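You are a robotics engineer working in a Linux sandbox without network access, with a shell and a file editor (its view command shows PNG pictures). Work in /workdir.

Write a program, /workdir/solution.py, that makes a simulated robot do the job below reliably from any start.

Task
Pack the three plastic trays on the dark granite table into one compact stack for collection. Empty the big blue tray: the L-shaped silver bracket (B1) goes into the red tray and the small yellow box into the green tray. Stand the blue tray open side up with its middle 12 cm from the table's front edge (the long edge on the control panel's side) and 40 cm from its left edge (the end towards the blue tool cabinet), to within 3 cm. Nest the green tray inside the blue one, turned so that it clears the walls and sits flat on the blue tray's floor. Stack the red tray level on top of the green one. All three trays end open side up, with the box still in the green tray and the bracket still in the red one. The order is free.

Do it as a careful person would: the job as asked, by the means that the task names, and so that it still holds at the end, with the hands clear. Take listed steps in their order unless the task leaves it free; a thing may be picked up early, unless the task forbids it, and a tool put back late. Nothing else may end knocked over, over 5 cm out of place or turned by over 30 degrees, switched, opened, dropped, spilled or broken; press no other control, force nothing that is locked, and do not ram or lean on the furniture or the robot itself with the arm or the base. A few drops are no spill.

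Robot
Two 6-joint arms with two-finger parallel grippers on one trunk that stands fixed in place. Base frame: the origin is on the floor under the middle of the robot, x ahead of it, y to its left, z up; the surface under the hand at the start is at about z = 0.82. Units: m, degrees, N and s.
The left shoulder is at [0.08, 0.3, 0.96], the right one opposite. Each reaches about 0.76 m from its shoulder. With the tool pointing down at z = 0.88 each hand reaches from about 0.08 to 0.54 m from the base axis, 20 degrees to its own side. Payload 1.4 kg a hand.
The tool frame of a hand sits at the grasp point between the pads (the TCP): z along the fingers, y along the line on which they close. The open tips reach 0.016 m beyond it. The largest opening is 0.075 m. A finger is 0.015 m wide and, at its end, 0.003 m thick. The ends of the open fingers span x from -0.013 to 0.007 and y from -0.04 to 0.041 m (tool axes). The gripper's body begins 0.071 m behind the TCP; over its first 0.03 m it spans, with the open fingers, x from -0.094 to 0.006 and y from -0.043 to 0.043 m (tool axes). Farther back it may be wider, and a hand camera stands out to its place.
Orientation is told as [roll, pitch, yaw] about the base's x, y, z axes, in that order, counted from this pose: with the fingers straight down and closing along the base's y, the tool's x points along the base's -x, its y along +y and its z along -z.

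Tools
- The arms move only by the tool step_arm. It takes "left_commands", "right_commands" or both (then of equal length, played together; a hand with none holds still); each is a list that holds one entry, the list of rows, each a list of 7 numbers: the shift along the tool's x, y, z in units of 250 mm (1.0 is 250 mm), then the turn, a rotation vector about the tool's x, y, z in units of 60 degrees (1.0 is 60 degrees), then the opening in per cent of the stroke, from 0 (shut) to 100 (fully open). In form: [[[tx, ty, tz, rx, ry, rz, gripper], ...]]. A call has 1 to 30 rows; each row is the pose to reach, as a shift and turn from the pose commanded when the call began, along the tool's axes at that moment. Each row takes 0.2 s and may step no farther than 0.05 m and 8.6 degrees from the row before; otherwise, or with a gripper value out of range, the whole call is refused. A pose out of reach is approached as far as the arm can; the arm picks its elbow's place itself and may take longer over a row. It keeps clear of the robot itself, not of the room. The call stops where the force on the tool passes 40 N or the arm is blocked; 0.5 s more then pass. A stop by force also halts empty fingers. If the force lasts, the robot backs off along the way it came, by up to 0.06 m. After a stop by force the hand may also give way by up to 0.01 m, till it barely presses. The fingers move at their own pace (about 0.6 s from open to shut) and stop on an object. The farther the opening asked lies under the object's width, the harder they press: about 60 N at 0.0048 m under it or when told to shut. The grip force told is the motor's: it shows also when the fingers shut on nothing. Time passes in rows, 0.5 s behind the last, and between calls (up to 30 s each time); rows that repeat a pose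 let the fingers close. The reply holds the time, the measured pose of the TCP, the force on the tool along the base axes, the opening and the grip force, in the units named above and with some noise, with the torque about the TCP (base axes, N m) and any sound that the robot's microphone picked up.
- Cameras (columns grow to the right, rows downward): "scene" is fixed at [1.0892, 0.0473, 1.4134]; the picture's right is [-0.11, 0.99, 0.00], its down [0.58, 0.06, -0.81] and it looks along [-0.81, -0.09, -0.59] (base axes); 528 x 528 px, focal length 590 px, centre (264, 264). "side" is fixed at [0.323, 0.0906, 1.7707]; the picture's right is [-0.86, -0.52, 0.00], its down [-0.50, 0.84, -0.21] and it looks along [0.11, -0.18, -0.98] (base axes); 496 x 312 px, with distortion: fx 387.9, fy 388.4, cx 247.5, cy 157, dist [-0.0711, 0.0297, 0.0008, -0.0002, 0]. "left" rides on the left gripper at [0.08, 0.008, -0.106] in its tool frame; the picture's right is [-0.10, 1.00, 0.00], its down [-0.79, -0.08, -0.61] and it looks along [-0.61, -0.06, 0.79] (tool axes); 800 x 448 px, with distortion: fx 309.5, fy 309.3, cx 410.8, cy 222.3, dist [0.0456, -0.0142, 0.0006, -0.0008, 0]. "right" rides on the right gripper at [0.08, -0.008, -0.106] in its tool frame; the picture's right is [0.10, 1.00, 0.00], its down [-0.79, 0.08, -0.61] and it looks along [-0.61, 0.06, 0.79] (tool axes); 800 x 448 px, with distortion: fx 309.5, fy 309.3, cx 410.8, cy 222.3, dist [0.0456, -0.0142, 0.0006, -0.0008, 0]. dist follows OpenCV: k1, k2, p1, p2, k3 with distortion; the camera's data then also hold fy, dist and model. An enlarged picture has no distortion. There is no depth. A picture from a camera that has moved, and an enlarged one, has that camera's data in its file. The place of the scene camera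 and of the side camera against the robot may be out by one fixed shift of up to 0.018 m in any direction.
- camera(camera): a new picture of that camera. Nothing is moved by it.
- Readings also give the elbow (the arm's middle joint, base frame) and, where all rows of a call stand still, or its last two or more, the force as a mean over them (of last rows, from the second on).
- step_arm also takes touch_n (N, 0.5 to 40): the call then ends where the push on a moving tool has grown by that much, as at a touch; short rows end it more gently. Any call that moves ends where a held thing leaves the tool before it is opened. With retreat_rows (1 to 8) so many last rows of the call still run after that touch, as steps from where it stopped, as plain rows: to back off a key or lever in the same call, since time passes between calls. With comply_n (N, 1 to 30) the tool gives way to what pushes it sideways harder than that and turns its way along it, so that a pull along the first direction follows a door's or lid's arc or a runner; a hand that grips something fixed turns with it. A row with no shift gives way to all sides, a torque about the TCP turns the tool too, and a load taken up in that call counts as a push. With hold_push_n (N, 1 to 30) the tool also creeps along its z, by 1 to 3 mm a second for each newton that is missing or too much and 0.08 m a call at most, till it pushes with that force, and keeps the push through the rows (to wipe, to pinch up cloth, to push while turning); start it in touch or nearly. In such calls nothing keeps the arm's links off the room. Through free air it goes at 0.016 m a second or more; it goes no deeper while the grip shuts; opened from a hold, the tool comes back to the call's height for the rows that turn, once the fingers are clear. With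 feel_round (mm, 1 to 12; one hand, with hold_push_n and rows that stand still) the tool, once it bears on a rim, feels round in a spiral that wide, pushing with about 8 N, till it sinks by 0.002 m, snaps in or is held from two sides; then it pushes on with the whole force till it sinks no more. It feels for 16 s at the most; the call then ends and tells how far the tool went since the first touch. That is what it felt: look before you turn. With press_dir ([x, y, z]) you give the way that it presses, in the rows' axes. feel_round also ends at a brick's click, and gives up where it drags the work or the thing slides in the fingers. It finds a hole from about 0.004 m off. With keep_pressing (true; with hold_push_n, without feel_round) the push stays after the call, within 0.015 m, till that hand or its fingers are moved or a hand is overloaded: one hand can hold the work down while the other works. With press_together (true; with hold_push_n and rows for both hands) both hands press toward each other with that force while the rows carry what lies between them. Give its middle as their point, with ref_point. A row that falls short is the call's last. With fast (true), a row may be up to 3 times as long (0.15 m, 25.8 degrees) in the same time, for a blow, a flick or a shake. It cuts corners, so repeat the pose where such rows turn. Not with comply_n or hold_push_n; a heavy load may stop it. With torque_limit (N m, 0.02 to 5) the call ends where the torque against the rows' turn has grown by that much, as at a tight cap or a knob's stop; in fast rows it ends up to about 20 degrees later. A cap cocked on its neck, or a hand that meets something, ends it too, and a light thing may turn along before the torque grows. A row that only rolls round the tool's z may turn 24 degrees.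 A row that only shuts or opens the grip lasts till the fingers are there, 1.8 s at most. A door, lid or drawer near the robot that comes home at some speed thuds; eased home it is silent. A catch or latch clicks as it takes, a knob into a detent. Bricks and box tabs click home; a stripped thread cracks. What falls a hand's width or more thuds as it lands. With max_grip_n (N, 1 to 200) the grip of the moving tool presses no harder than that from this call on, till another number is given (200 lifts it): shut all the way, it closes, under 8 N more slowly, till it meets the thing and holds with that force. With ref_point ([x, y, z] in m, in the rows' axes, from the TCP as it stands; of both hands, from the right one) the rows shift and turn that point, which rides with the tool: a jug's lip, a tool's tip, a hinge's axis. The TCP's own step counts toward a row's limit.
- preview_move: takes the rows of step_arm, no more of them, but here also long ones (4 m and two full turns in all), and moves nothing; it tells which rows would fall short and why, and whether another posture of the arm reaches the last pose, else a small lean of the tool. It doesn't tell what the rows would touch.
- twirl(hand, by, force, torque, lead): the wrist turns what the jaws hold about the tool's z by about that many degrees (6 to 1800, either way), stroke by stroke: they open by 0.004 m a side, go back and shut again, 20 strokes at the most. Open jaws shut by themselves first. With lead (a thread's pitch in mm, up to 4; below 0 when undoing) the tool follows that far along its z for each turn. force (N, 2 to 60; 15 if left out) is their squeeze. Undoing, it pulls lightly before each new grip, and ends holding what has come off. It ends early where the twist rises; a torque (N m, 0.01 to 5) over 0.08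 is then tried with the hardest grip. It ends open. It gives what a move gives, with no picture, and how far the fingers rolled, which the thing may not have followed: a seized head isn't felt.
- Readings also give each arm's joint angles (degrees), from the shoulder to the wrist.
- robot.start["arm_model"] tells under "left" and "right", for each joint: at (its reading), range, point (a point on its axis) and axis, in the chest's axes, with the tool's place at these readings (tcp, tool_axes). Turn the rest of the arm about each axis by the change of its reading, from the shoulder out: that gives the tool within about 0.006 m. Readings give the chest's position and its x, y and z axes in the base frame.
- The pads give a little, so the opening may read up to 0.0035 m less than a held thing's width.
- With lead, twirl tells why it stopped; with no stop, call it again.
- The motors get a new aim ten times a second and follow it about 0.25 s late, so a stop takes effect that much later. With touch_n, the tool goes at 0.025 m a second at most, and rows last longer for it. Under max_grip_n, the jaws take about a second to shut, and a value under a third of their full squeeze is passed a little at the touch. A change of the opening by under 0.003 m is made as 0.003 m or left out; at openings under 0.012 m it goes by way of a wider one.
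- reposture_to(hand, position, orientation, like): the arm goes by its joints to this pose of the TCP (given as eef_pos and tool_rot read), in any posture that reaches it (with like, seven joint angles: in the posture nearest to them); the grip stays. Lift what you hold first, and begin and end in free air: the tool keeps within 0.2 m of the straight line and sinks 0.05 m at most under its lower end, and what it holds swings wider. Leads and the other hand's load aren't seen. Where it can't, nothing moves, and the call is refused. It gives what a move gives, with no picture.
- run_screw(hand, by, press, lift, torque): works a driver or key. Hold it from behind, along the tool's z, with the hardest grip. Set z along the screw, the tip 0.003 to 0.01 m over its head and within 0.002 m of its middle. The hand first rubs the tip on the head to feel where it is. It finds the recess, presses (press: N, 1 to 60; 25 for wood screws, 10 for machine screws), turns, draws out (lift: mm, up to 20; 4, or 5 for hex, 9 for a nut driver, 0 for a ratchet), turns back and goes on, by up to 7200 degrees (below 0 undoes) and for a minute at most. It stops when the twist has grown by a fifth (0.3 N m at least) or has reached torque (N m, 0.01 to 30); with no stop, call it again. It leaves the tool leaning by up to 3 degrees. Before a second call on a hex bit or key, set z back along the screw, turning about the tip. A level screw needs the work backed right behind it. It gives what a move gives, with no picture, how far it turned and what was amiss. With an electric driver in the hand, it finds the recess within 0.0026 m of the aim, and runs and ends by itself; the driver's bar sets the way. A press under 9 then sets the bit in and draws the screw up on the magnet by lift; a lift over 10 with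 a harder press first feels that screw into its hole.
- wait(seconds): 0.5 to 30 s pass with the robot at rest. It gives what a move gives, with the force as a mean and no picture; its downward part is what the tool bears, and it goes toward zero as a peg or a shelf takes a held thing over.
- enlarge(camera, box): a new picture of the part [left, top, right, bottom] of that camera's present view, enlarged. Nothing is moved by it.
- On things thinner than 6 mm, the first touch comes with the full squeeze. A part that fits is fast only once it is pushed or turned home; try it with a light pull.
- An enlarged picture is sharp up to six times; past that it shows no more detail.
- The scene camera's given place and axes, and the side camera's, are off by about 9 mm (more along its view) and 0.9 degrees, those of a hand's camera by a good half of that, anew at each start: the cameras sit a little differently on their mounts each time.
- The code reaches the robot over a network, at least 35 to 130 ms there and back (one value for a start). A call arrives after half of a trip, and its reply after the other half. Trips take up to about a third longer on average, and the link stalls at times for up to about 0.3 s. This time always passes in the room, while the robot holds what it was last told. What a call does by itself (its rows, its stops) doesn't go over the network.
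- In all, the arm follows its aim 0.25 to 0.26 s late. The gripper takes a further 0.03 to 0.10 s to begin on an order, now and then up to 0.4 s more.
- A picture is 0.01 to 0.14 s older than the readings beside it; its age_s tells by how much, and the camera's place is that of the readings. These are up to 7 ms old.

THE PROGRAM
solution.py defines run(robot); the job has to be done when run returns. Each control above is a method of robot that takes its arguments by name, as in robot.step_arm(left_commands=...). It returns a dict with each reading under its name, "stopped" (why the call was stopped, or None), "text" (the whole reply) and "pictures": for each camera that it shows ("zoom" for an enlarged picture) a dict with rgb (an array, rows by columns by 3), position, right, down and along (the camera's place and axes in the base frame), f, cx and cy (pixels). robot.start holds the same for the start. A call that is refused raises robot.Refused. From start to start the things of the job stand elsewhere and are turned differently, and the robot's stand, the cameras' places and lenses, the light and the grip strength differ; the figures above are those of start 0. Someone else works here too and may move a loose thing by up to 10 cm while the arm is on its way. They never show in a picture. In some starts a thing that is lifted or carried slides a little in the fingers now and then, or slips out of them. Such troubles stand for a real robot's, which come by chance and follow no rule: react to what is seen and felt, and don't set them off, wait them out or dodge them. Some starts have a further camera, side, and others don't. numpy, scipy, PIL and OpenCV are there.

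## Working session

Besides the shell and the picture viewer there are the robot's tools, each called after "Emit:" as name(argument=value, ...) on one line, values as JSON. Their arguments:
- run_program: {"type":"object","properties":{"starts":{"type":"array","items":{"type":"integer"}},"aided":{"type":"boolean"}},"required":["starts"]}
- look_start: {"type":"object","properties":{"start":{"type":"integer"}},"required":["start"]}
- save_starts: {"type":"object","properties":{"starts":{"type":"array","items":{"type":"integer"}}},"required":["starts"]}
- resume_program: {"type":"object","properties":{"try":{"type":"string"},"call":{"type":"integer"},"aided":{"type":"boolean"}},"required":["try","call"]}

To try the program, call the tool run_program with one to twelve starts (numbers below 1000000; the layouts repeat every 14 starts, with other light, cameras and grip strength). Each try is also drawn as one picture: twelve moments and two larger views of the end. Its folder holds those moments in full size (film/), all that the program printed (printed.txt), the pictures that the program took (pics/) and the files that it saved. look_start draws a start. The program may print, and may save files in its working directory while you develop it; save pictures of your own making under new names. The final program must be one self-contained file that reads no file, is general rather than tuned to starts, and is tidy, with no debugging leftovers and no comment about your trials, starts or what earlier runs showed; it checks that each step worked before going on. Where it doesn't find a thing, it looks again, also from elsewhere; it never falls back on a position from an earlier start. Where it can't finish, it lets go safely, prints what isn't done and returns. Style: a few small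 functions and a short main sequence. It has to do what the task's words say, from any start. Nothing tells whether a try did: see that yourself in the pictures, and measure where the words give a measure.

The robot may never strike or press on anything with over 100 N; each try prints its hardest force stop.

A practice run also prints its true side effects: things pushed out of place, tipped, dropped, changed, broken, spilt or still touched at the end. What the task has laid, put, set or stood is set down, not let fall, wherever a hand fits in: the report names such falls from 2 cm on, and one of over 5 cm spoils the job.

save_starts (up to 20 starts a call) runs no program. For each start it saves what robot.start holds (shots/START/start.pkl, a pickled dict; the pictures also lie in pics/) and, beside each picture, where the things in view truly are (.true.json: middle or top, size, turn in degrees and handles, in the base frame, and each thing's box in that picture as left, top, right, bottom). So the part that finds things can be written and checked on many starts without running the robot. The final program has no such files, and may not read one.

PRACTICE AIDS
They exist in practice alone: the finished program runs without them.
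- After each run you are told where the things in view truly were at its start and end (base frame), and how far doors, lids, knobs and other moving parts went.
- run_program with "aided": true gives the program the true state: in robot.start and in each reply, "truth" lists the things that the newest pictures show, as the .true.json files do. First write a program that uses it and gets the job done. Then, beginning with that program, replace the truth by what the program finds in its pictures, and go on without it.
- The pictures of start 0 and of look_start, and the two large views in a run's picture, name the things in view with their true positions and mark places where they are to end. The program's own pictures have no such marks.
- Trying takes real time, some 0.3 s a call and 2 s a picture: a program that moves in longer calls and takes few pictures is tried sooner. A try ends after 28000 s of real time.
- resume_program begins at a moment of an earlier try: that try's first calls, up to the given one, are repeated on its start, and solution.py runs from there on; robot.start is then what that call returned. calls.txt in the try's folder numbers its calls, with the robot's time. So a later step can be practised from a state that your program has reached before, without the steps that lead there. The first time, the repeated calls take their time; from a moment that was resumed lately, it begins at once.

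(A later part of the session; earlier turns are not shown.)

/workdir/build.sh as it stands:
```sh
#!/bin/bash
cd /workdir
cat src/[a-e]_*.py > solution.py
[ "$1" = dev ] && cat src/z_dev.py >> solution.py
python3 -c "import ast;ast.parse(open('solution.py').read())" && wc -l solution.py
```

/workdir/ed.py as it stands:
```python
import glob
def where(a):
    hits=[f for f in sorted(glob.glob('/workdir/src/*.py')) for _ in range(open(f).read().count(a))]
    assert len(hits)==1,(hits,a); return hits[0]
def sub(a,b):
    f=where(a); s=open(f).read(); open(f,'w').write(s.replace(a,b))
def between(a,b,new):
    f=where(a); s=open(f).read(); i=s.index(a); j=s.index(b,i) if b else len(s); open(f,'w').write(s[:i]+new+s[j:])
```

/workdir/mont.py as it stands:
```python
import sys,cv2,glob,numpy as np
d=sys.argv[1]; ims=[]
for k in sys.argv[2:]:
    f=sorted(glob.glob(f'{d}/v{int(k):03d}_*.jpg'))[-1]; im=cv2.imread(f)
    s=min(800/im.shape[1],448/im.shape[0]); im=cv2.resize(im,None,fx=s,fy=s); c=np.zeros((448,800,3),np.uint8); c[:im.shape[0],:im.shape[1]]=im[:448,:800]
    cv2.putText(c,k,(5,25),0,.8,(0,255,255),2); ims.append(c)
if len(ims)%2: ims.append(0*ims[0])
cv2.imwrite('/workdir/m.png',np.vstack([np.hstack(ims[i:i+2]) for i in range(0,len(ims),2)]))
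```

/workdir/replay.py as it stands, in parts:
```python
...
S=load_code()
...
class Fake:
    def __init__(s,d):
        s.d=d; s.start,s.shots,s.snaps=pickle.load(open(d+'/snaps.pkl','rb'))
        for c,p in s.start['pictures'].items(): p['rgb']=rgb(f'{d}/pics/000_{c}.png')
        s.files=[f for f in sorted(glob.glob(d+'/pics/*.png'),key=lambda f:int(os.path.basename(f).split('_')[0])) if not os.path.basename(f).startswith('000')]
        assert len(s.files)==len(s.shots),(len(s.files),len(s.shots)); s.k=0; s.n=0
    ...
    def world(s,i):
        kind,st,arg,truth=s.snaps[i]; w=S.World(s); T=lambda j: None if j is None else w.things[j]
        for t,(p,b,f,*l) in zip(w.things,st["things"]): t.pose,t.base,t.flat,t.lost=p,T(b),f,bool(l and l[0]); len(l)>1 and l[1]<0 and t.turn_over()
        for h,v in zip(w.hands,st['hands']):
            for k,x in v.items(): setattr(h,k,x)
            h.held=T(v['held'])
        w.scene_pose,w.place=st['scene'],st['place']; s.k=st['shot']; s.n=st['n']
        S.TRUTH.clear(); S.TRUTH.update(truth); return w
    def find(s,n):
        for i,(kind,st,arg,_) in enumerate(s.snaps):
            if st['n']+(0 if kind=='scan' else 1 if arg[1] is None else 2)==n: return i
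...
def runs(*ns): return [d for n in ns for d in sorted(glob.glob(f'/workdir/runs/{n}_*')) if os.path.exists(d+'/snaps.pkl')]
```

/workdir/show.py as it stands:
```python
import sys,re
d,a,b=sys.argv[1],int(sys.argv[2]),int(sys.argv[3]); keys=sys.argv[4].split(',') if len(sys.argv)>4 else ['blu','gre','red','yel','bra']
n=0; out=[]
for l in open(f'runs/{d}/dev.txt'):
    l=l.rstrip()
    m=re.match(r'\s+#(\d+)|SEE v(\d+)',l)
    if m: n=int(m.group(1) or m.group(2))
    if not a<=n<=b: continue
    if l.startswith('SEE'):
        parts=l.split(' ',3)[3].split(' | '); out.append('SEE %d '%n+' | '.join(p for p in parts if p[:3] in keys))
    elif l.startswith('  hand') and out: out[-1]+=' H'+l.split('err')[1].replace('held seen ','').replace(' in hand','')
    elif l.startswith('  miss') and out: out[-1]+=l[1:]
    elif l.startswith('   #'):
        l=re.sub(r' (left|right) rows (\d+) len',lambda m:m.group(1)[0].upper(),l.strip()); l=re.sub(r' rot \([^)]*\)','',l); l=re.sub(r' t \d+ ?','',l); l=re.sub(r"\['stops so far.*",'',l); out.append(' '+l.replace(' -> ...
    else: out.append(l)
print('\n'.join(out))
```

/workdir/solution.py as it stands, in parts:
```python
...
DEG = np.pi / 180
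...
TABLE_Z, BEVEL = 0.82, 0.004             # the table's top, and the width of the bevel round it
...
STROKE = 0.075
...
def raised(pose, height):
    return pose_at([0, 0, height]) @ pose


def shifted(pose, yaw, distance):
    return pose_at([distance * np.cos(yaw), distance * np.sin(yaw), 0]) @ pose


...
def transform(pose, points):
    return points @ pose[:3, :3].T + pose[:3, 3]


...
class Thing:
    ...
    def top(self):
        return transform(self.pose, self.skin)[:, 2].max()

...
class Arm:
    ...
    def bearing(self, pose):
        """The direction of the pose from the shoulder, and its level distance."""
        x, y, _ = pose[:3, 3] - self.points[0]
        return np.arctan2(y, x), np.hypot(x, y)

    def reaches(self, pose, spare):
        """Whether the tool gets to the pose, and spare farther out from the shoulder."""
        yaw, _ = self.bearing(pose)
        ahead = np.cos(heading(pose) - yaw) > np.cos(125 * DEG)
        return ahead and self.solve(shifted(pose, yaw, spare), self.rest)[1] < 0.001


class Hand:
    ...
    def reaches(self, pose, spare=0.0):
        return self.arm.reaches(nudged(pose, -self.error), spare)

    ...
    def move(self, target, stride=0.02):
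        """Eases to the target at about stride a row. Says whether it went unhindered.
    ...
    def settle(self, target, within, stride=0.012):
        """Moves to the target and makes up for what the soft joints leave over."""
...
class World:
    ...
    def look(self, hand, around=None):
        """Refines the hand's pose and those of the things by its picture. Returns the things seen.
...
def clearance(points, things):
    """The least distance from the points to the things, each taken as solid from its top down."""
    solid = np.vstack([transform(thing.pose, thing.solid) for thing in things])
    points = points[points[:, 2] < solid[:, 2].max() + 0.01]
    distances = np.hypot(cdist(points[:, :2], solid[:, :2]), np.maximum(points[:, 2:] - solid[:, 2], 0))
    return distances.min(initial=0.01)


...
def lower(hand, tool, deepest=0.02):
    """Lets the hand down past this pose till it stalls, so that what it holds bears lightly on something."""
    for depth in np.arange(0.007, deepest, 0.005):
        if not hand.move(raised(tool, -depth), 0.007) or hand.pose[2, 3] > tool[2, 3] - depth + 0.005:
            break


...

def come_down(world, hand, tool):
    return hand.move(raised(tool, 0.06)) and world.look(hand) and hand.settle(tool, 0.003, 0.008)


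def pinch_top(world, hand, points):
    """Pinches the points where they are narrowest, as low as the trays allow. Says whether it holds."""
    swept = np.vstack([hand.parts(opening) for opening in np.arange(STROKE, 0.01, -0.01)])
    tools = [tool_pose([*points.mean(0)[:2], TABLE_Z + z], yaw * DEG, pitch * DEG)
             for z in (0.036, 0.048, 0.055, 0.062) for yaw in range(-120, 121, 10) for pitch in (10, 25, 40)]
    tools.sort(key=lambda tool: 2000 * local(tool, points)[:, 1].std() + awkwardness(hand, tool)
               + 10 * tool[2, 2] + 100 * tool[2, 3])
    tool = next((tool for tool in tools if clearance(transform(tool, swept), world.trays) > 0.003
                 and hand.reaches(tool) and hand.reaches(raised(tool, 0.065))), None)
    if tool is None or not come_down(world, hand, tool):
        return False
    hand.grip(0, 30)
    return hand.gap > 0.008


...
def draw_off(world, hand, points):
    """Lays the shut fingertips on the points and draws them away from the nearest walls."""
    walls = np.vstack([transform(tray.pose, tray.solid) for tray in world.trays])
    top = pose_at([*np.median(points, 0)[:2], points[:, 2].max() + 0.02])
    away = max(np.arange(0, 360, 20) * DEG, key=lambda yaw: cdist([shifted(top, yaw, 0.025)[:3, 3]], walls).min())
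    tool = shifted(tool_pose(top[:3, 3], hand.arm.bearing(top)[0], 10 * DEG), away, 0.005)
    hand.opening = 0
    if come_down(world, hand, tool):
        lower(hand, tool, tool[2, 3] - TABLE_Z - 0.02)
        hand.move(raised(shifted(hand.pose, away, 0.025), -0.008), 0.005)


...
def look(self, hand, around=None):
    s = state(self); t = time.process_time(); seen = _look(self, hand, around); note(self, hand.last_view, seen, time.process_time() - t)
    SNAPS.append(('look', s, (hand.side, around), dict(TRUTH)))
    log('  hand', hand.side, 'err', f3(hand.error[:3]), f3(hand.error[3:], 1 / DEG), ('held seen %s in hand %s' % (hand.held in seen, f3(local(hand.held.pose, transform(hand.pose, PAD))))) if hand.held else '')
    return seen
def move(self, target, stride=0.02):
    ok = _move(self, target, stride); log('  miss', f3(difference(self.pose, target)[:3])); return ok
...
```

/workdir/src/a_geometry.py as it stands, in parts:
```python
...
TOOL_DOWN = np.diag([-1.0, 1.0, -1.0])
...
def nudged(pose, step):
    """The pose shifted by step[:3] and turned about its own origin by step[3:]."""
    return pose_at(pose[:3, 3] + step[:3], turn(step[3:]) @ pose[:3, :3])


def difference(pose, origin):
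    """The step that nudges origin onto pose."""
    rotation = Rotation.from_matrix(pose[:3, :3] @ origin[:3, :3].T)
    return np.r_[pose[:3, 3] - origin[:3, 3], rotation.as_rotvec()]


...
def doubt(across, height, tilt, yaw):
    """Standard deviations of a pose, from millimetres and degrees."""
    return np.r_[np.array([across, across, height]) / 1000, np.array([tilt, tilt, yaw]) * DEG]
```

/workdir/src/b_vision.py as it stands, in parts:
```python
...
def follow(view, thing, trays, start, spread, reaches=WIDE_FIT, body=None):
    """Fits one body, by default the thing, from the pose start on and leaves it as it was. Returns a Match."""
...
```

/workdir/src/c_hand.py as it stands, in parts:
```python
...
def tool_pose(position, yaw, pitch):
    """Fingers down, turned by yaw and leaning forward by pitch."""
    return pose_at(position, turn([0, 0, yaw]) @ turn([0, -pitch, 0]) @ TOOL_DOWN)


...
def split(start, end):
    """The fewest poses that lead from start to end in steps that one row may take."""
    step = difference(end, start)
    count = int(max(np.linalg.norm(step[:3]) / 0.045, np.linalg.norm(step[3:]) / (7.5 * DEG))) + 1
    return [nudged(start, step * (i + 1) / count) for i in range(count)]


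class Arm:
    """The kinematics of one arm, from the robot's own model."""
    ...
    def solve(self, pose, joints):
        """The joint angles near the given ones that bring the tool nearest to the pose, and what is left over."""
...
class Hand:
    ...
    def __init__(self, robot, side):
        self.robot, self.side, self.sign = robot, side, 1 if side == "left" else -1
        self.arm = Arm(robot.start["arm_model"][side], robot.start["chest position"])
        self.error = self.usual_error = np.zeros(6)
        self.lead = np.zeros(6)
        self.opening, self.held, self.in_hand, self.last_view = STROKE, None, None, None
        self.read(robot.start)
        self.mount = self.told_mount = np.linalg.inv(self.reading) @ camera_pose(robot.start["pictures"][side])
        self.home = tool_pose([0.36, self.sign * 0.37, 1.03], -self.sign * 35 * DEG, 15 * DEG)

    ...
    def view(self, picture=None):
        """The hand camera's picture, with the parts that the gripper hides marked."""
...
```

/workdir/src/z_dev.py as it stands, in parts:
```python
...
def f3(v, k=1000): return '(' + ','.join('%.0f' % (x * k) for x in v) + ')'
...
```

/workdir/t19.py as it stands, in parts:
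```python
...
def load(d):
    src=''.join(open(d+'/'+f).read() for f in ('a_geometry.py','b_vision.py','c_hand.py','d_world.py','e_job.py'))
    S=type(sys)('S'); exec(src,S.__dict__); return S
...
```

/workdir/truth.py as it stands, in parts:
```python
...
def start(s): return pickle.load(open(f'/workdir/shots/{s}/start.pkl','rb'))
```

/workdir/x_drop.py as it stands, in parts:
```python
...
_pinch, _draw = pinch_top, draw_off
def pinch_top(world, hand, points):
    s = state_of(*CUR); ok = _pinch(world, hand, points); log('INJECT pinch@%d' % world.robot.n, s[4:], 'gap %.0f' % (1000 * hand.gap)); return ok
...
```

View /workdir/m.png

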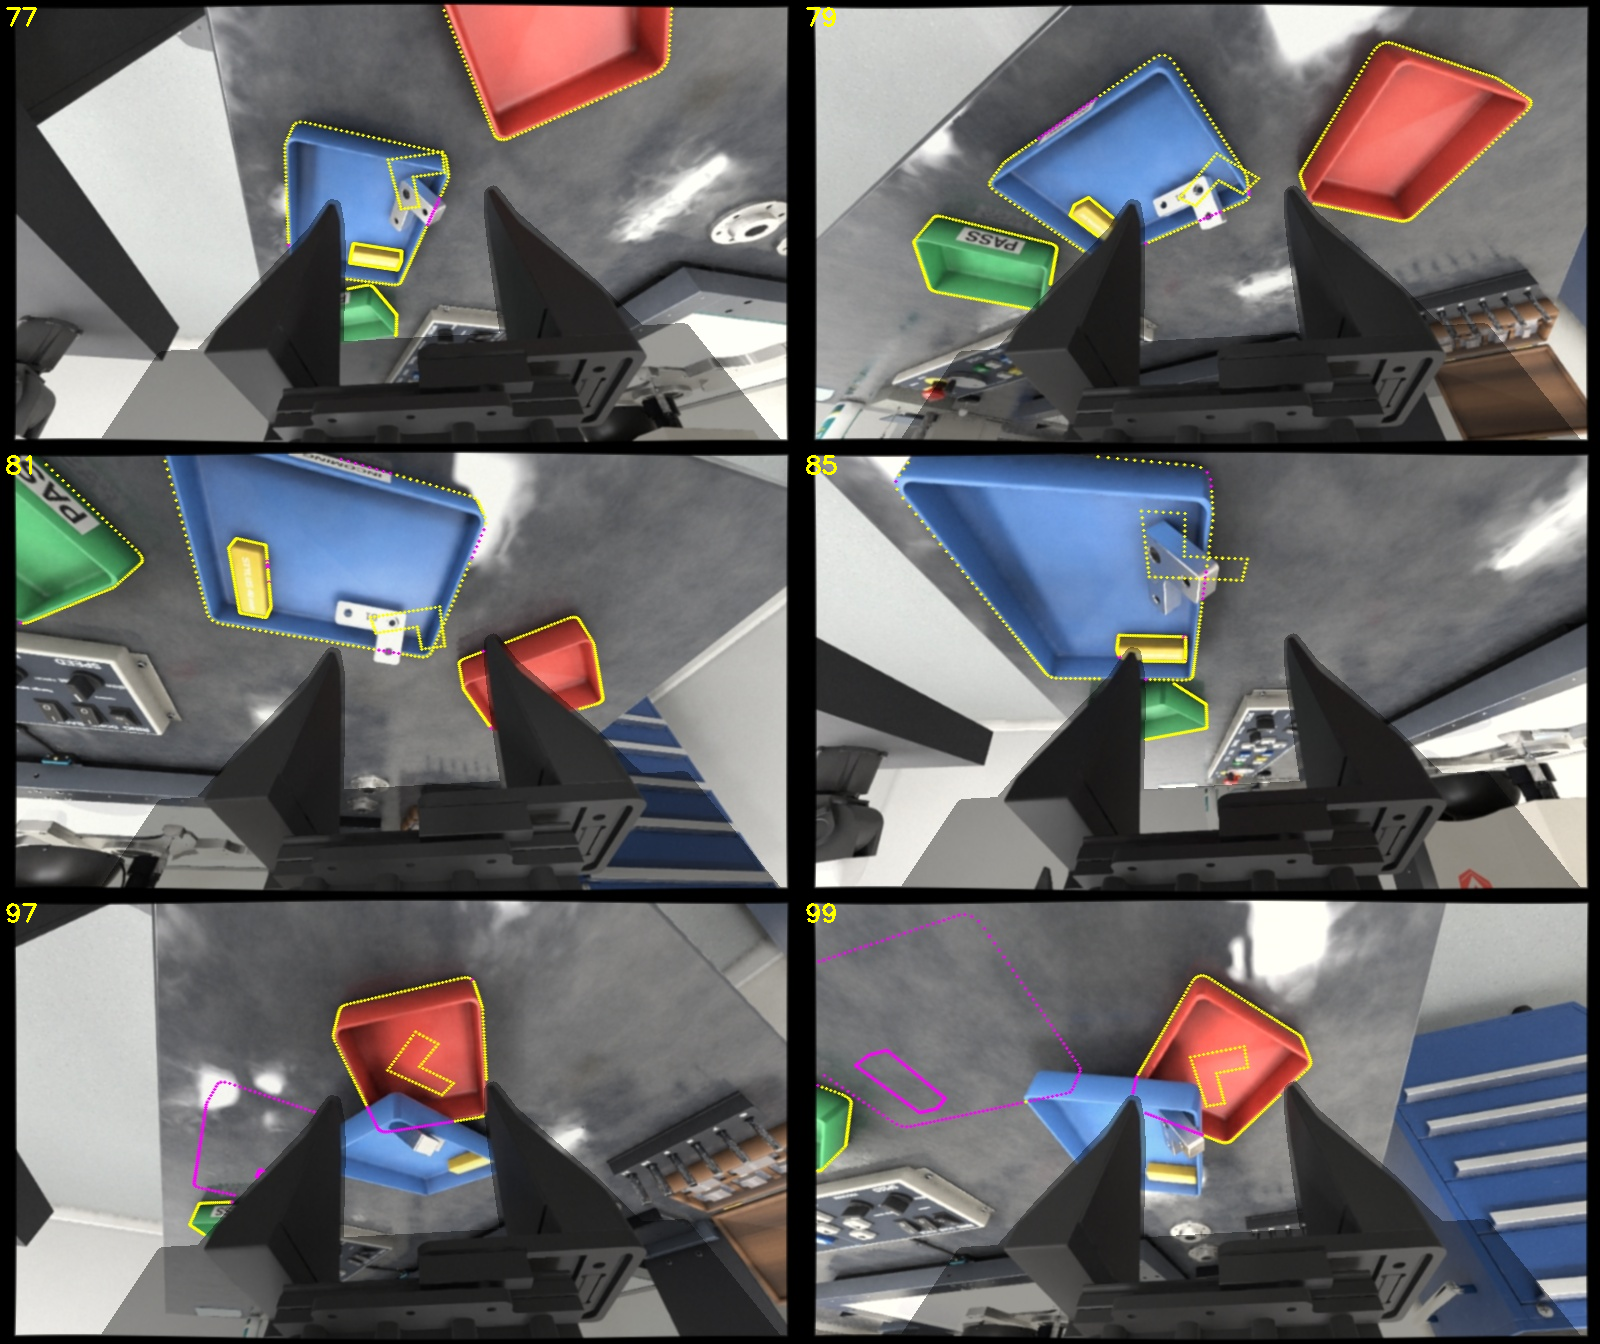

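```bash
cd /workdir && grep -a -A3 '#59 \|#71 ' runs/024_start1/dev.txt | cut -c1-420; python3 show.py 024_start1 160 176 bra,blu | cut -c1-170; grep -a -B2 -m1 'PLAN bracket none' runs/024_start9/dev.txt | cut -c1-400;  grep -a '^PLAN' runs/024_start9/dev.txt
```

```text
   #59 left rows 20 len 359 g100 -> (532,38,938) rot (11,-18,-90) F (-14,9,-5) gap 75.0 t 109  
  miss (27,-12,14)
SEE v060_21.jpg 0.2s blu (464,-45,0) 90 t0 e(-0,-1,0)-0 T0 | gre (449,-341,0) 16 t0 e(-0,-3,0)0 T0 | red (521,172,0) 49 t0 e(1,-0,0)-0 T0 | yel (494,-108,4) 180 t0 e(-0,-1,0)-0 T0 | bra! (514,67,0) 0 t0 e(-2,8,-31)58 T9
  hand left err (1,8,-6) (3,4,-3) 
--
   #71 left rows 20 len 339 g0 -> (523,42,984) rot (-2,-26,-24) F (-12,6,-6) gap 0.0 t 138  
  miss (23,-11,16)
SEE v072_25.jpg 0.2s blu (464,-46,0) 90 t0 e(-0,-2,0)-0 T0 | gre (449,-341,0) 16 t0 e(-0,-3,0)0 T0 | red (520,172,0) 49 t0 e(0,-0,0)-0 T0 | yel (494,-108,4) 180 t0 e(-0,-1,0)-0 T0 | bra! (514,67,0) 0 t0 e(-2,8,-31)58 T9
  hand left err (2,8,-6) (3,4,-3) 
SEE 160 blu* (464,-45,0) 90 t0 e(-0,-1,0)-0 T0 | bra (491,70,0) -54 t0 e(-25,11,-31)4 T9 H (4,15,-8) (6,5,-3)
 #161L 340 g100(356,357,1038) F (-2,-2,-0) 75.0 miss (-1,2,-0)
 #162L 266 g100(459,123,971) F (-6,2,-2) 75.0 miss (1,-1,3)
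SEE 163 blu* (464,-45,0) 90 t0 e(0,-1,0)-0 T0 | bra (491,70,0) -54 t0 e(-25,11,-31)4 T9 H (4,11,-8) (2,4,-3)
 #164L 53 g100(416,94,968) F (4,-2,1) 75.0 miss (-1,0,-0)
SEE 165 blu* (464,-45,0) 90 t0 e(-0,-1,0)-0 T0 | bra (491,70,0) -54 t0 e(-25,11,-31)4 T9 H (4,14,-8) (3,4,-4)
 #166L 58 g100(413,38,969) F (2,-1,1) 75.0 miss (1,-0,1)
SEE 167 blu* (464,-45,0) 90 t0 e(-0,-1,0)-0 T0 | bra (491,70,0) -54 t0 e(-25,11,-31)4 T9 H (1,13,-8) (4,3,-3)
 #168L 333 g100(359,357,1036) F (-4,-3,-3) 75.0 miss (1,0,-3)
 #170L 360 g100(506,51,927) F (-1,2,-1) 75.0 miss (-0,-0,3)
SEE 171 blu* (464,-46,0) 90 t0 e(-0,-2,0)0 T0 | bra (515,67,0) 0 t0 e(-1,8,-31)58 T9 H (3,12,-11) (3,3,-3)
 #172L 63 g100(503,52,869) F (2,-1,2) 75.0 miss (-2,-0,2)
 #173L 0 g0(503,50,867) F (2,1,3) 39.3
INJECT pinch@173 T9 z51 blu-10 gap 39
 #174L 68 g0(503,51,930) F (-6,3,-2) 39.3 miss (-0,1,-2)
 #175L 128 g0(527,175,928) F (2,-1,-1) 39.1 miss (-2,1,-4)
 #176L 62 g0(529,176,878) F (0,0,2) 39.1 miss (2,1,2)
SEE v045_15.jpg 0.1s blu* (570,53,0) 90 t0 e(-1,-3,0)0 T0 | gre* (460,-196,0) 14 t0 e(-0,-3,0)-0 T0 | red* (517,270,0) 24 t0 e(-1,-2,0)1 T0 | yel* (600,-10,4) -180 t0 e(-1,-4,0)-1 T0 | bra* (590,105,4) -103 t0 e(1,-6,0)1 T0
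SEE v046_16.jpg 0.1s blu* (570,53,0) 90 t0 e(-1,-3,0)0 T0 | gre* (460,-196,0) 13 t0 e(0,-3,0)-1 T0 | red* (517,271,0) 23 t0 e(-1,-1,0)0 T0 | yel* (601,-11,4) -180 t0 e(-0,-5,0)-1 T0 | bra* (590,105,4) -103 t0 e(1,-6,0)1 T0
PLAN bracket none
PLAN blue tray -> None left grip (94,5,28) pitch 25 heading -0 -> 0 cost 11.2 0.1s
PLAN bracket -> red tray left grip (7,-14,18) pitch 45 heading 0 -> -67 cost 22.9 0.9s
PLAN bracket none
PLAN bracket none
PLAN yellow box -> green tray right grip (21,-0,19) pitch 35 heading 0 -> 13 cost 19.9 0.8s
PLAN bracket none
PLAN bracket none
PLAN bracket none
PLAN blue tray -> None left grip (94,25,28) pitch 25 heading 0 -> 0 cost 11.7 0.1s
PLAN bracket -> red tray left grip (13,-8,20) pitch 15 heading -105 -> -22 cost 11.6 0.2s
PLAN yellow box -> green tray right grip (5,-0,20) pitch 25 heading 32 -> 14 cost 10.9 0.0s
PLAN yellow box -> green tray right grip (6,-0,19) pitch 35 heading 28 -> 14 cost 15.9 0.4s
PLAN yellow box -> green tray right grip (6,-0,19) pitch 35 heading 28 -> 14 cost 15.9 0.4s
PLAN green tray -> blue tray right grip (-61,4,32) pitch 15 heading -76 -> 1 cost 10.8 0.1s
PLAN red tray -> green tray left grip (-23,54,32) pitch 15 heading 23 -> 0 cost 10.3 0.1s
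PLAN red tray -> green tray right grip (-4,-54,32) pitch 15 heading 1 -> 0 cost 10.7 0.1s
```

```bash
cd /workdir && python3 mont.py runs/024_start1 60 72 && grep -a -n '^ *\(5[6-9]\|6[01]\)\b' runs/024_start1/calls.txt | cut -c1-300; grep -a '#5[0-9] \|#6[0-9] \|#170 ' runs/024_start1/dev.txt | cut -c1-150
```

```text
56:56 98.8 s camera
57:57 103.4 s step_arm
58:58 103.5 s enlarge
59:59 109.3 s step_arm
60:60 109.4 s camera
61:61 114.6 s step_arm
   #50 left rows 19 len 326 g100 -> (354,360,1041) rot (-1,-19,-31) F (0,-1,-2) gap 75.0 t 88  
   #51 left rows 16 len 279 g100 -> (480,126,971) rot (2,-14,-69) F (-6,3,-3) gap 75.0 t 91  
   #53 left rows 14 len 56 g100 -> (437,92,968) rot (-0,-14,-24) F (-0,1,-1) gap 75.0 t 95  
   #55 left rows 14 len 58 g100 -> (433,34,969) rot (-4,-13,22) F (3,-0,2) gap 75.0 t 99  
   #57 left rows 19 len 341 g100 -> (358,357,1036) rot (-2,-20,-31) F (-4,-2,-3) gap 75.0 t 103  
   #59 left rows 20 len 359 g100 -> (532,38,938) rot (11,-18,-90) F (-14,9,-5) gap 75.0 t 109  
   #61 left rows 22 len 386 g100 -> (355,370,1069) rot (2,-14,-32) F (6,-0,4) gap 75.0 t 115  
   #62 left rows 4 len 36 g100 -> (349,359,1036) rot (-2,-18,-31) F (6,2,4) gap 75.0 t 116  
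   #63 left rows 17 len 286 g100 -> (487,120,967) rot (3,-14,-70) F (-6,3,-2) gap 75.0 t 120  
   #65 left rows 14 len 57 g100 -> (444,83,966) rot (-0,-14,-25) F (2,0,-1) gap 75.0 t 124  
   #67 left rows 14 len 56 g100 -> (438,29,971) rot (-4,-13,21) F (2,-1,1) gap 75.0 t 127  
   #69 left rows 20 len 347 g100 -> (357,357,1036) rot (-1,-20,-31) F (0,-2,0) gap 75.0 t 132  
   #170 left rows 20 len 360 g100 -> (506,51,927) rot (4,-29,-89) F (-1,2,-1) gap 75.0 t 326  
```

View /workdir/m.png

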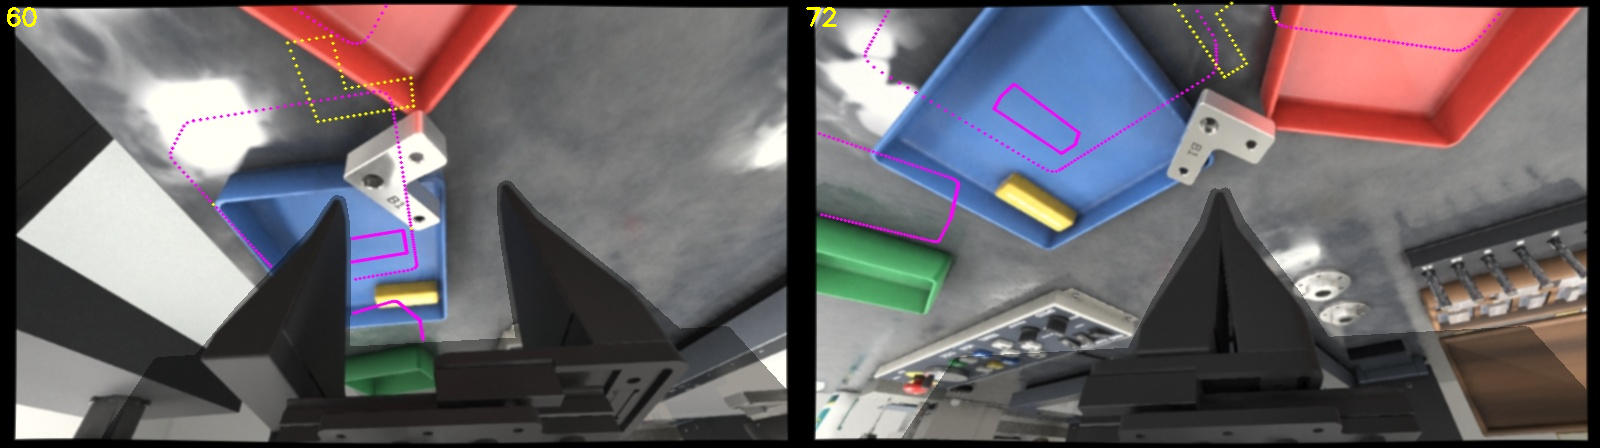

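```bash
cd /workdir && export OMP_NUM_THREADS=1 && grep -a -A1 '#59 \|#71 \|#82 \|#93 \|#105 \|#116 ' runs/024_start1/dev.txt | cut -c1-150 | grep -v '^--'; cat > t37.py <<'E'
from replay import *
F=Fake('/workdir/runs/024_start1')
for n in (56,60,72,83,94,106,117,171):
    i=F.find(n); w=F.world(i); h=w.hands[0]; r0=h.reading; v=h.view(); 
    j=h.arm.solve(h.reading,h.arm.rest)[0]
    print(n,S.f3(S.difference(h.reading,r0)[:3]),S.f3(S.difference(h.reading,r0)[3:],1/S.DEG),'age',F.shots[F.k-1][1].get('age_s'),'joints',np.round(j/S.DEG))
    best=None
    for a in (-12,-6,0,6,12):
      for b in (-12,-6,0,6,12):
        st=S.nudged(h.pose,np.r_[0,0,0,a*S.DEG,b*S.DEG,0])
        m=S.follow(v,w.blue,w.trays,st,S.doubt(20,20,8,8),body=v)
        if best is None or m.score>best.score: best=m
    d=S.difference(best.pose,h.reading); print('    true-reading',S.f3(d[:3]),S.f3(d[3:],1/S.DEG),'%.2f'%best.share,'joints',np.round(h.arm.solve(best.pose,j)[0]/S.DEG))
print(np.round(h.arm.limits/S.DEG))
E
python3 t37.py
grep -a '  miss' runs/0{19,21,23,24}_*/dev.txt | python3 -c "
import sys,re,collections
c=collections.Counter()
for l in sys.stdin:
    v=[int(x) for x in re.findall(r'-?\d+',l.split('miss')[1])]
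    if max(abs(v[0]),abs(v[1]))>20: c[l.split('/')[1]]+=1
print(c)"
```

```text
   #59 left rows 20 len 359 g100 -> (532,38,938) rot (11,-18,-90) F (-14,9,-5) gap 75.0 t 109  
  miss (27,-12,14)
   #71 left rows 20 len 339 g0 -> (523,42,984) rot (-2,-26,-24) F (-12,6,-6) gap 0.0 t 138  
  miss (23,-11,16)
   #82 left rows 21 len 361 g100 -> (539,33,944) rot (13,-19,-90) F (-11,6,-6) gap 75.0 t 165  
  miss (34,-18,20)
   #93 left rows 20 len 340 g0 -> (531,40,976) rot (-3,-26,-24) F (-8,5,-6) gap 0.0 t 191  
  miss (31,-13,8)
   #105 left rows 20 len 359 g100 -> (520,43,930) rot (8,-16,-89) F (-14,7,-5) gap 75.0 t 219  
  miss (16,-9,6)
   #116 left rows 20 len 339 g0 -> (533,41,985) rot (-2,-28,-24) F (-10,6,-6) gap 0.0 t 246  
  miss (33,-13,17)
56 (-1,-0,-0) (-0,0,0) age 0.046 joints [34. 40. 51. 78. 98. 55.]
    true-reading (1,13,-7) (4,3,-3) 0.89 joints [33. 45. 44. 84. 99. 50.]
60 (2,-1,-4) (0,0,0) age 0.024 joints [ 30.  59.  27.  75.  81. -56.]
    true-reading (-18,23,-46) (7,9,-3) 0.83 joints [ 29.  65.  25.  84.  80. -61.]
72 (-1,0,-6) (0,1,-0) age 0.041 joints [29. 54. 27. 74. 89.  4.]
    true-reading (2,12,-8) (-8,-8,-3) 0.00 joints [26. 34. 67. 43. 84.  0.]
83 (0,-1,2) (-0,-0,0) age 0.048 joints [ 30.  59.  25.  75.  80. -56.]
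    true-reading (-20,25,-56) (7,10,-3) 0.83 joints [ 29.  66.  22.  84.  81. -61.]
94 (1,-1,1) (-0,-0,-0) age 0.049 joints [28. 56. 24. 73. 89.  4.]
    true-reading (2,11,-8) (-8,-8,-3) 0.00 joints [26. 35. 66. 41. 84.  0.]
106 (0,-1,0) (-0,0,0) age 0.053 joints [ 30.  58.  30.  77.  80. -56.]
    true-reading (-12,19,-35) (5,7,-3) 0.84 joints [ 29.  63.  27.  84.  80. -60.]
117 (1,-1,1) (-0,-0,0) age 0.055 joints [28. 55. 24. 73. 89.  3.]
    true-reading (-8,8,-6) (22,14,-4) 0.60 joints [28. 55. 24. 73. 89.  3.]
171 (0,-0,-0) (-0,0,0) age 0.054 joints [ 26.  45.  55.  62.  66. -58.]
    true-reading (3,10,-13) (3,3,-3) 0.84 joints [ 25.  52.  44.  72.  67. -63.]
[[-144.  -84.   22.  -84.    6. -114.]
 [ 169.  114.  171.   84.  174.  114.]]
Counter({'024_start1': 7, '024_start11': 5, '021_start9': 3, '019_start39': 2, '019_start40': 1, '019_start45': 1})
```

```bash
cd /workdir && export OMP_NUM_THREADS=1 && cat > t38.py <<'E'
from replay import *
F=Fake('/workdir/runs/024_start1')
w=F.world(F.find(60)); h=w.hands[0]; D=S.DEG
print(F.start['arm_model']['left']['range'], F.start['arm_model']['left']['at'])
for pos,yaw,p in (((.506,.058,.918),-90,10),((.506,.058,.918),-90,25),((.502,.061,.962),-30,10)):
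    t=S.nudged(S.tool_pose(pos,yaw*D,p*D),-h.error); j,r=h.arm.solve(t,h.arm.rest); print(pos,yaw,p,np.round(j/D),r, np.round(S.Rotation.from_matrix(t[:3,:3]@S.TOOL_DOWN.T).as_euler('xyz',degrees=True)))
# elbow angle against hand error, over all logged looks
rows=[]
for d in runs('014','016','017','018','019','021','023','024'):
    st,shots,snaps=pickle.load(open(d+'/snaps.pkl','rb'))
    arms=[S.Arm(st['arm_model'][s],st['chest position']) for s in ('left','right')]
    m=(999,0)
    for kind,s,arg,_ in snaps:
        if kind=='look':
            k=arg[0]=='right'; j=arms[k].solve(s['hands'][k]['reading'],arms[k].rest)[0]; m=min(m,(round(j[2]/D),s['n']))
    rows.append((m,d.split('/')[-1]))
print(sorted(rows)[:16]); print(np.percentile([r[0][0] for r in rows],[10,25,50,75]))
E
python3 t38.py; grep -a -B1 '  miss' runs/0{19,21}_*/dev.txt | python3 -c "
import sys,re
prev=''
for l in sys.stdin:
    if ' miss' in l:
        v=[int(x) for x in re.findall(r'-?\d+',l.split('miss')[1])]
        if max(abs(v[0]),abs(v[1]))>20: print(prev[5:150].strip(),v)
    prev=l"
```

```text
[[-148.0, 173.0], [-88.0, 118.0], [0.0, 0.0], [2.0, 175.0], [-88.0, 88.0], [2.0, 178.0], [-118.0, 118.0]] [0.05, 26.5, 0.0, 93.12, 59.83, 89.62, -0.3]
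(0.506, 0.058, 0.918) -90 10 [ 31.  60.  25.  83.  80. -56.] 8.402448073346708e-05 [  4. -14. -88.]
(0.506, 0.058, 0.918) -90 25 [ 26.  44.  56.  61.  67. -58.] 1.5368561723479182e-05 [  4. -29. -89.]
(0.502, 0.061, 0.962) -30 10 [29. 57. 22. 84. 89.  3.] 0.010137753630414244 [ -2. -15. -26.]
[((22, 31), '017_start0'), ((22, 31), '017_start4'), ((22, 32), '017_start8'), ((22, 83), '017_start2'), ((22, 92), '016_start29'), ((23, 31), '017_start6'), ((23, 93), '024_start1'), ((23, 104), '024_start11'), ((24, 67), '024_start9'), ((26, 75), '017_start1'), ((27, 76), '024_start6'), ((29, 49), '018_start0'), ((32, 51), '021_start4'), ((34, 95), '014_start31'), ((35, 33), '019_start44'), ((36, 68), '019_start40')]
[23.   36.   41.   45.75]
019_start39/dev.txt-   #41 right rows 10 len 120 g0 -> (508,-101,873) rot (5,-26,-6) F (-0,0,0) gap 0.0 t 78 stopped in row 6 (right hand): the h [49, -9, 6]
019_start39/dev.txt-   #83 left rows 13 len 106 g0 -> (557,179,891) rot (-1,-16,-15) F (1,0,0) gap 0.0 t 137 stopped in row 8 (left hand): the he [-14, -30, 0]
019_start40/dev.txt-   #98 right rows 2 len 0 g0 -> (478,-186,904) rot (-1,-17,-26) F (-4,-1,-0) gap 0.0 t 155 [-29, -78, 3]
019_start45/dev.txt-   #134 left rows 2 len 0 g0 -> (461,81,916) rot (-0,-16,4) F (-3,2,-0) gap 0.0 t 198 [4, 24, 6]
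021_start9/dev.txt-   #346 right rows 11 len 64 g0 -> (462,-183,881) rot (6,-56,8) F (-2,-1,9) gap 24.1 t 627  ['stops so far: 1, the hardest at [25, 12, 35]
021_start9/dev.txt-   #357 right rows 11 len 67 g0 -> (464,-184,882) rot (5,-56,8) F (-2,-1,9) gap 24.1 t 639  ['stops so far: 1, the hardest at [28, 11, 36]
021_start9/dev.txt-   #368 right rows 10 len 65 g0 -> (464,-185,882) rot (6,-56,8) F (-2,-0,7) gap 24.1 t 650  ['stops so far: 1, the hardest at [28, 9, 36]
```

```bash
cd /workdir && cat > p3.py <<'E'
from ed import *
between('''def come_down(''','''def pinch_top(''','''def come_down(world, hand, tools):
    """Brings the hand from above to the first of these poses that is well in reach. Says whether it got there."""
    tool = next((tool for tool in tools if all(hand.reaches(raised(tool, lift), 0.015) for lift in (0.05, 0))), None)
    return tool is not None and hand.move(raised(tool, 0.05)) and world.look(hand) and hand.settle(tool, 0.003, 0.008)


''')
sub('np.arange(STROKE, 0.01, -0.01)','np.arange(STROKE, 0, -0.01)')
sub('''    tool = next((tool for tool in tools if clearance(transform(tool, swept), world.trays) > 0.003
                 and hand.reaches(tool) and hand.reaches(raised(tool, 0.065))), None)
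    if tool is None or not come_down(world, hand, tool):
''','''    if not come_down(world, hand, (tool for tool in tools if clearance(transform(tool, swept), world.trays) > 0.003)):
''')
sub('''    tool = shifted(tool_pose(top[:3, 3], hand.arm.bearing(top)[0], 10 * DEG), away, 0.005)
    hand.opening = 0
    if come_down(world, hand, tool):
        lower(hand, tool, tool[2, 3] - TABLE_Z - 0.02)
''','''    tools = [tool_pose(shifted(top, away, 0.005)[:3, 3], hand.arm.bearing(top)[0], pitch * DEG) for pitch in (10, 25, 40)]
    hand.opening = 0
    if come_down(world, hand, tools):
        lower(hand, hand.pose, top[2, 3] - TABLE_Z - 0.02)
''')
sub('''    tools = [tool_pose(shifted(top, away, 0.005)[:3, 3], hand.arm.bearing(top)[0], pitch * DEG) for pitch in (10, 25, 40)]
''','''    tools = [shifted(tool_pose(top[:3, 3], hand.arm.bearing(top)[0], pitch * DEG), away, 0.005)
             for pitch in (10, 25, 40)]
''')
E
python3 p3.py; python3 show.py 024_start6 66 100 bra | cut -c1-120 | grep -v '^SEE' | sed -n 6,22p;  python3 show.py 024_start5 178 187 bra | cut -c1-120; grep -a 'PLAN\|INJECT' runs/024_start6/dev.txt | tail -9; ./build.sh dev && cat x_drop.py >> solution.py
```

```text
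 #74L 347 g100(358,367,1031) F (-4,-1,-2) 75.0 miss (1,0,-2)
 #76L 326 g0(496,83,961) F (-6,3,-4) 0.0 miss (-8,5,-2)
 #78L 59 g0(503,77,904) F (-7,4,-2) 0.0 miss (1,-1,-2)
 #79L 6 g0(505,78,903) F (6,-3,2) 0.0 miss (2,-0,4)
 #80L 9 g0(504,78,899) F (7,-2,2) 0.0 miss (1,-0,5)
 #81L 23 g0(521,59,897) F (-9,5,-1) 0.0 miss (-2,-2,6)
INJECT draw@81 T90 z60 red-5
 #82L 380 g100(356,371,1037) F (1,0,-1) 75.0 miss (1,4,1)
 #83L 267 g100(478,148,965) F (-6,2,-2) 75.0 miss (-0,-0,-1)
 #85L 53 g100(439,113,964) F (4,-1,1) 75.0 miss (1,-2,-1)
 #87L 54 g100(432,59,965) F (-4,3,-2) 75.0 miss (-1,0,1)
 #89L 326 g100(356,367,1030) F (-3,-1,-2) 75.0 miss (-0,-0,-2)
INJECT end T0 z15 red-3
PLAN bracket -> red tray left grip (13,-8,20) pitch 15 heading -56 -> -7 cost 10.7 0.1s
 #93L 304 g41(508,127,928) F (-11,4,-3) 30.9 miss (1,1,3)
 #95L 55 g41(526,97,888) F (-6,3,-2) 30.9 miss (1,-1,2)
 #97L 48 g41(525,98,840) F (2,-1,2) 30.9 miss (0,-0,-3)
 #178L 323 g100(363,364,1031) F (-3,-2,-3) 75.0 miss (1,-1,-2)
 #180L 279 g0(461,116,957) F (-9,5,-4) 0.0 miss (1,0,3)
SEE 181 bra! (463,133,-0) -0 t0 e(14,7,-11)-168 T90 H (-1,5,-2) (-2,1,-0)
 #182L 66 g0(460,116,894) F (2,0,2) 0.0 miss (1,1,0)
 #183L 8 g0(460,115,891) F (4,-1,6) 0.0 miss (1,-0,5)
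 #184L 10 g0(460,115,891) F (4,-1,8) 0.0 miss (1,-0,9)
 #185L 25 g0(459,93,868) F (-4,2,-0) 0.0 miss (-6,2,-14)
INJECT draw@185 T90 z54 blu+23
 #186L 38 g0(460,92,895) F (0,1,-1) 0.0 miss (1,-1,-1)
 #187L 322 g100(360,365,1031) F (1,-1,-2) 74.8 miss (-1,0,-1)
INJECT end T0 z19 red+46
PLAN bracket -> red tray left grip (-16,6,19) pitch 5 heading -9 -> -7 cost 11.7 0.4s
INJECT |drop ket T86 z55 red+10
INJECT pinch@302 T86 z55 red+10 gap 15
INJECT end T180 z19 red+40
PLAN yellow box -> green tray right grip (-0,-5,20) pitch 25 heading 65 -> -26 cost 17.2 1.3s
INJECT pinch@349 T180 z19 red+41 gap 15
PLAN green tray -> blue tray right grip (-61,-12,32) pitch 15 heading -70 -> 0 cost 11.1 0.2s
PLAN red tray -> green tray left grip (61,-21,32) pitch 15 heading 38 -> -90 cost 12.4 0.1s
1464 solution.py
```

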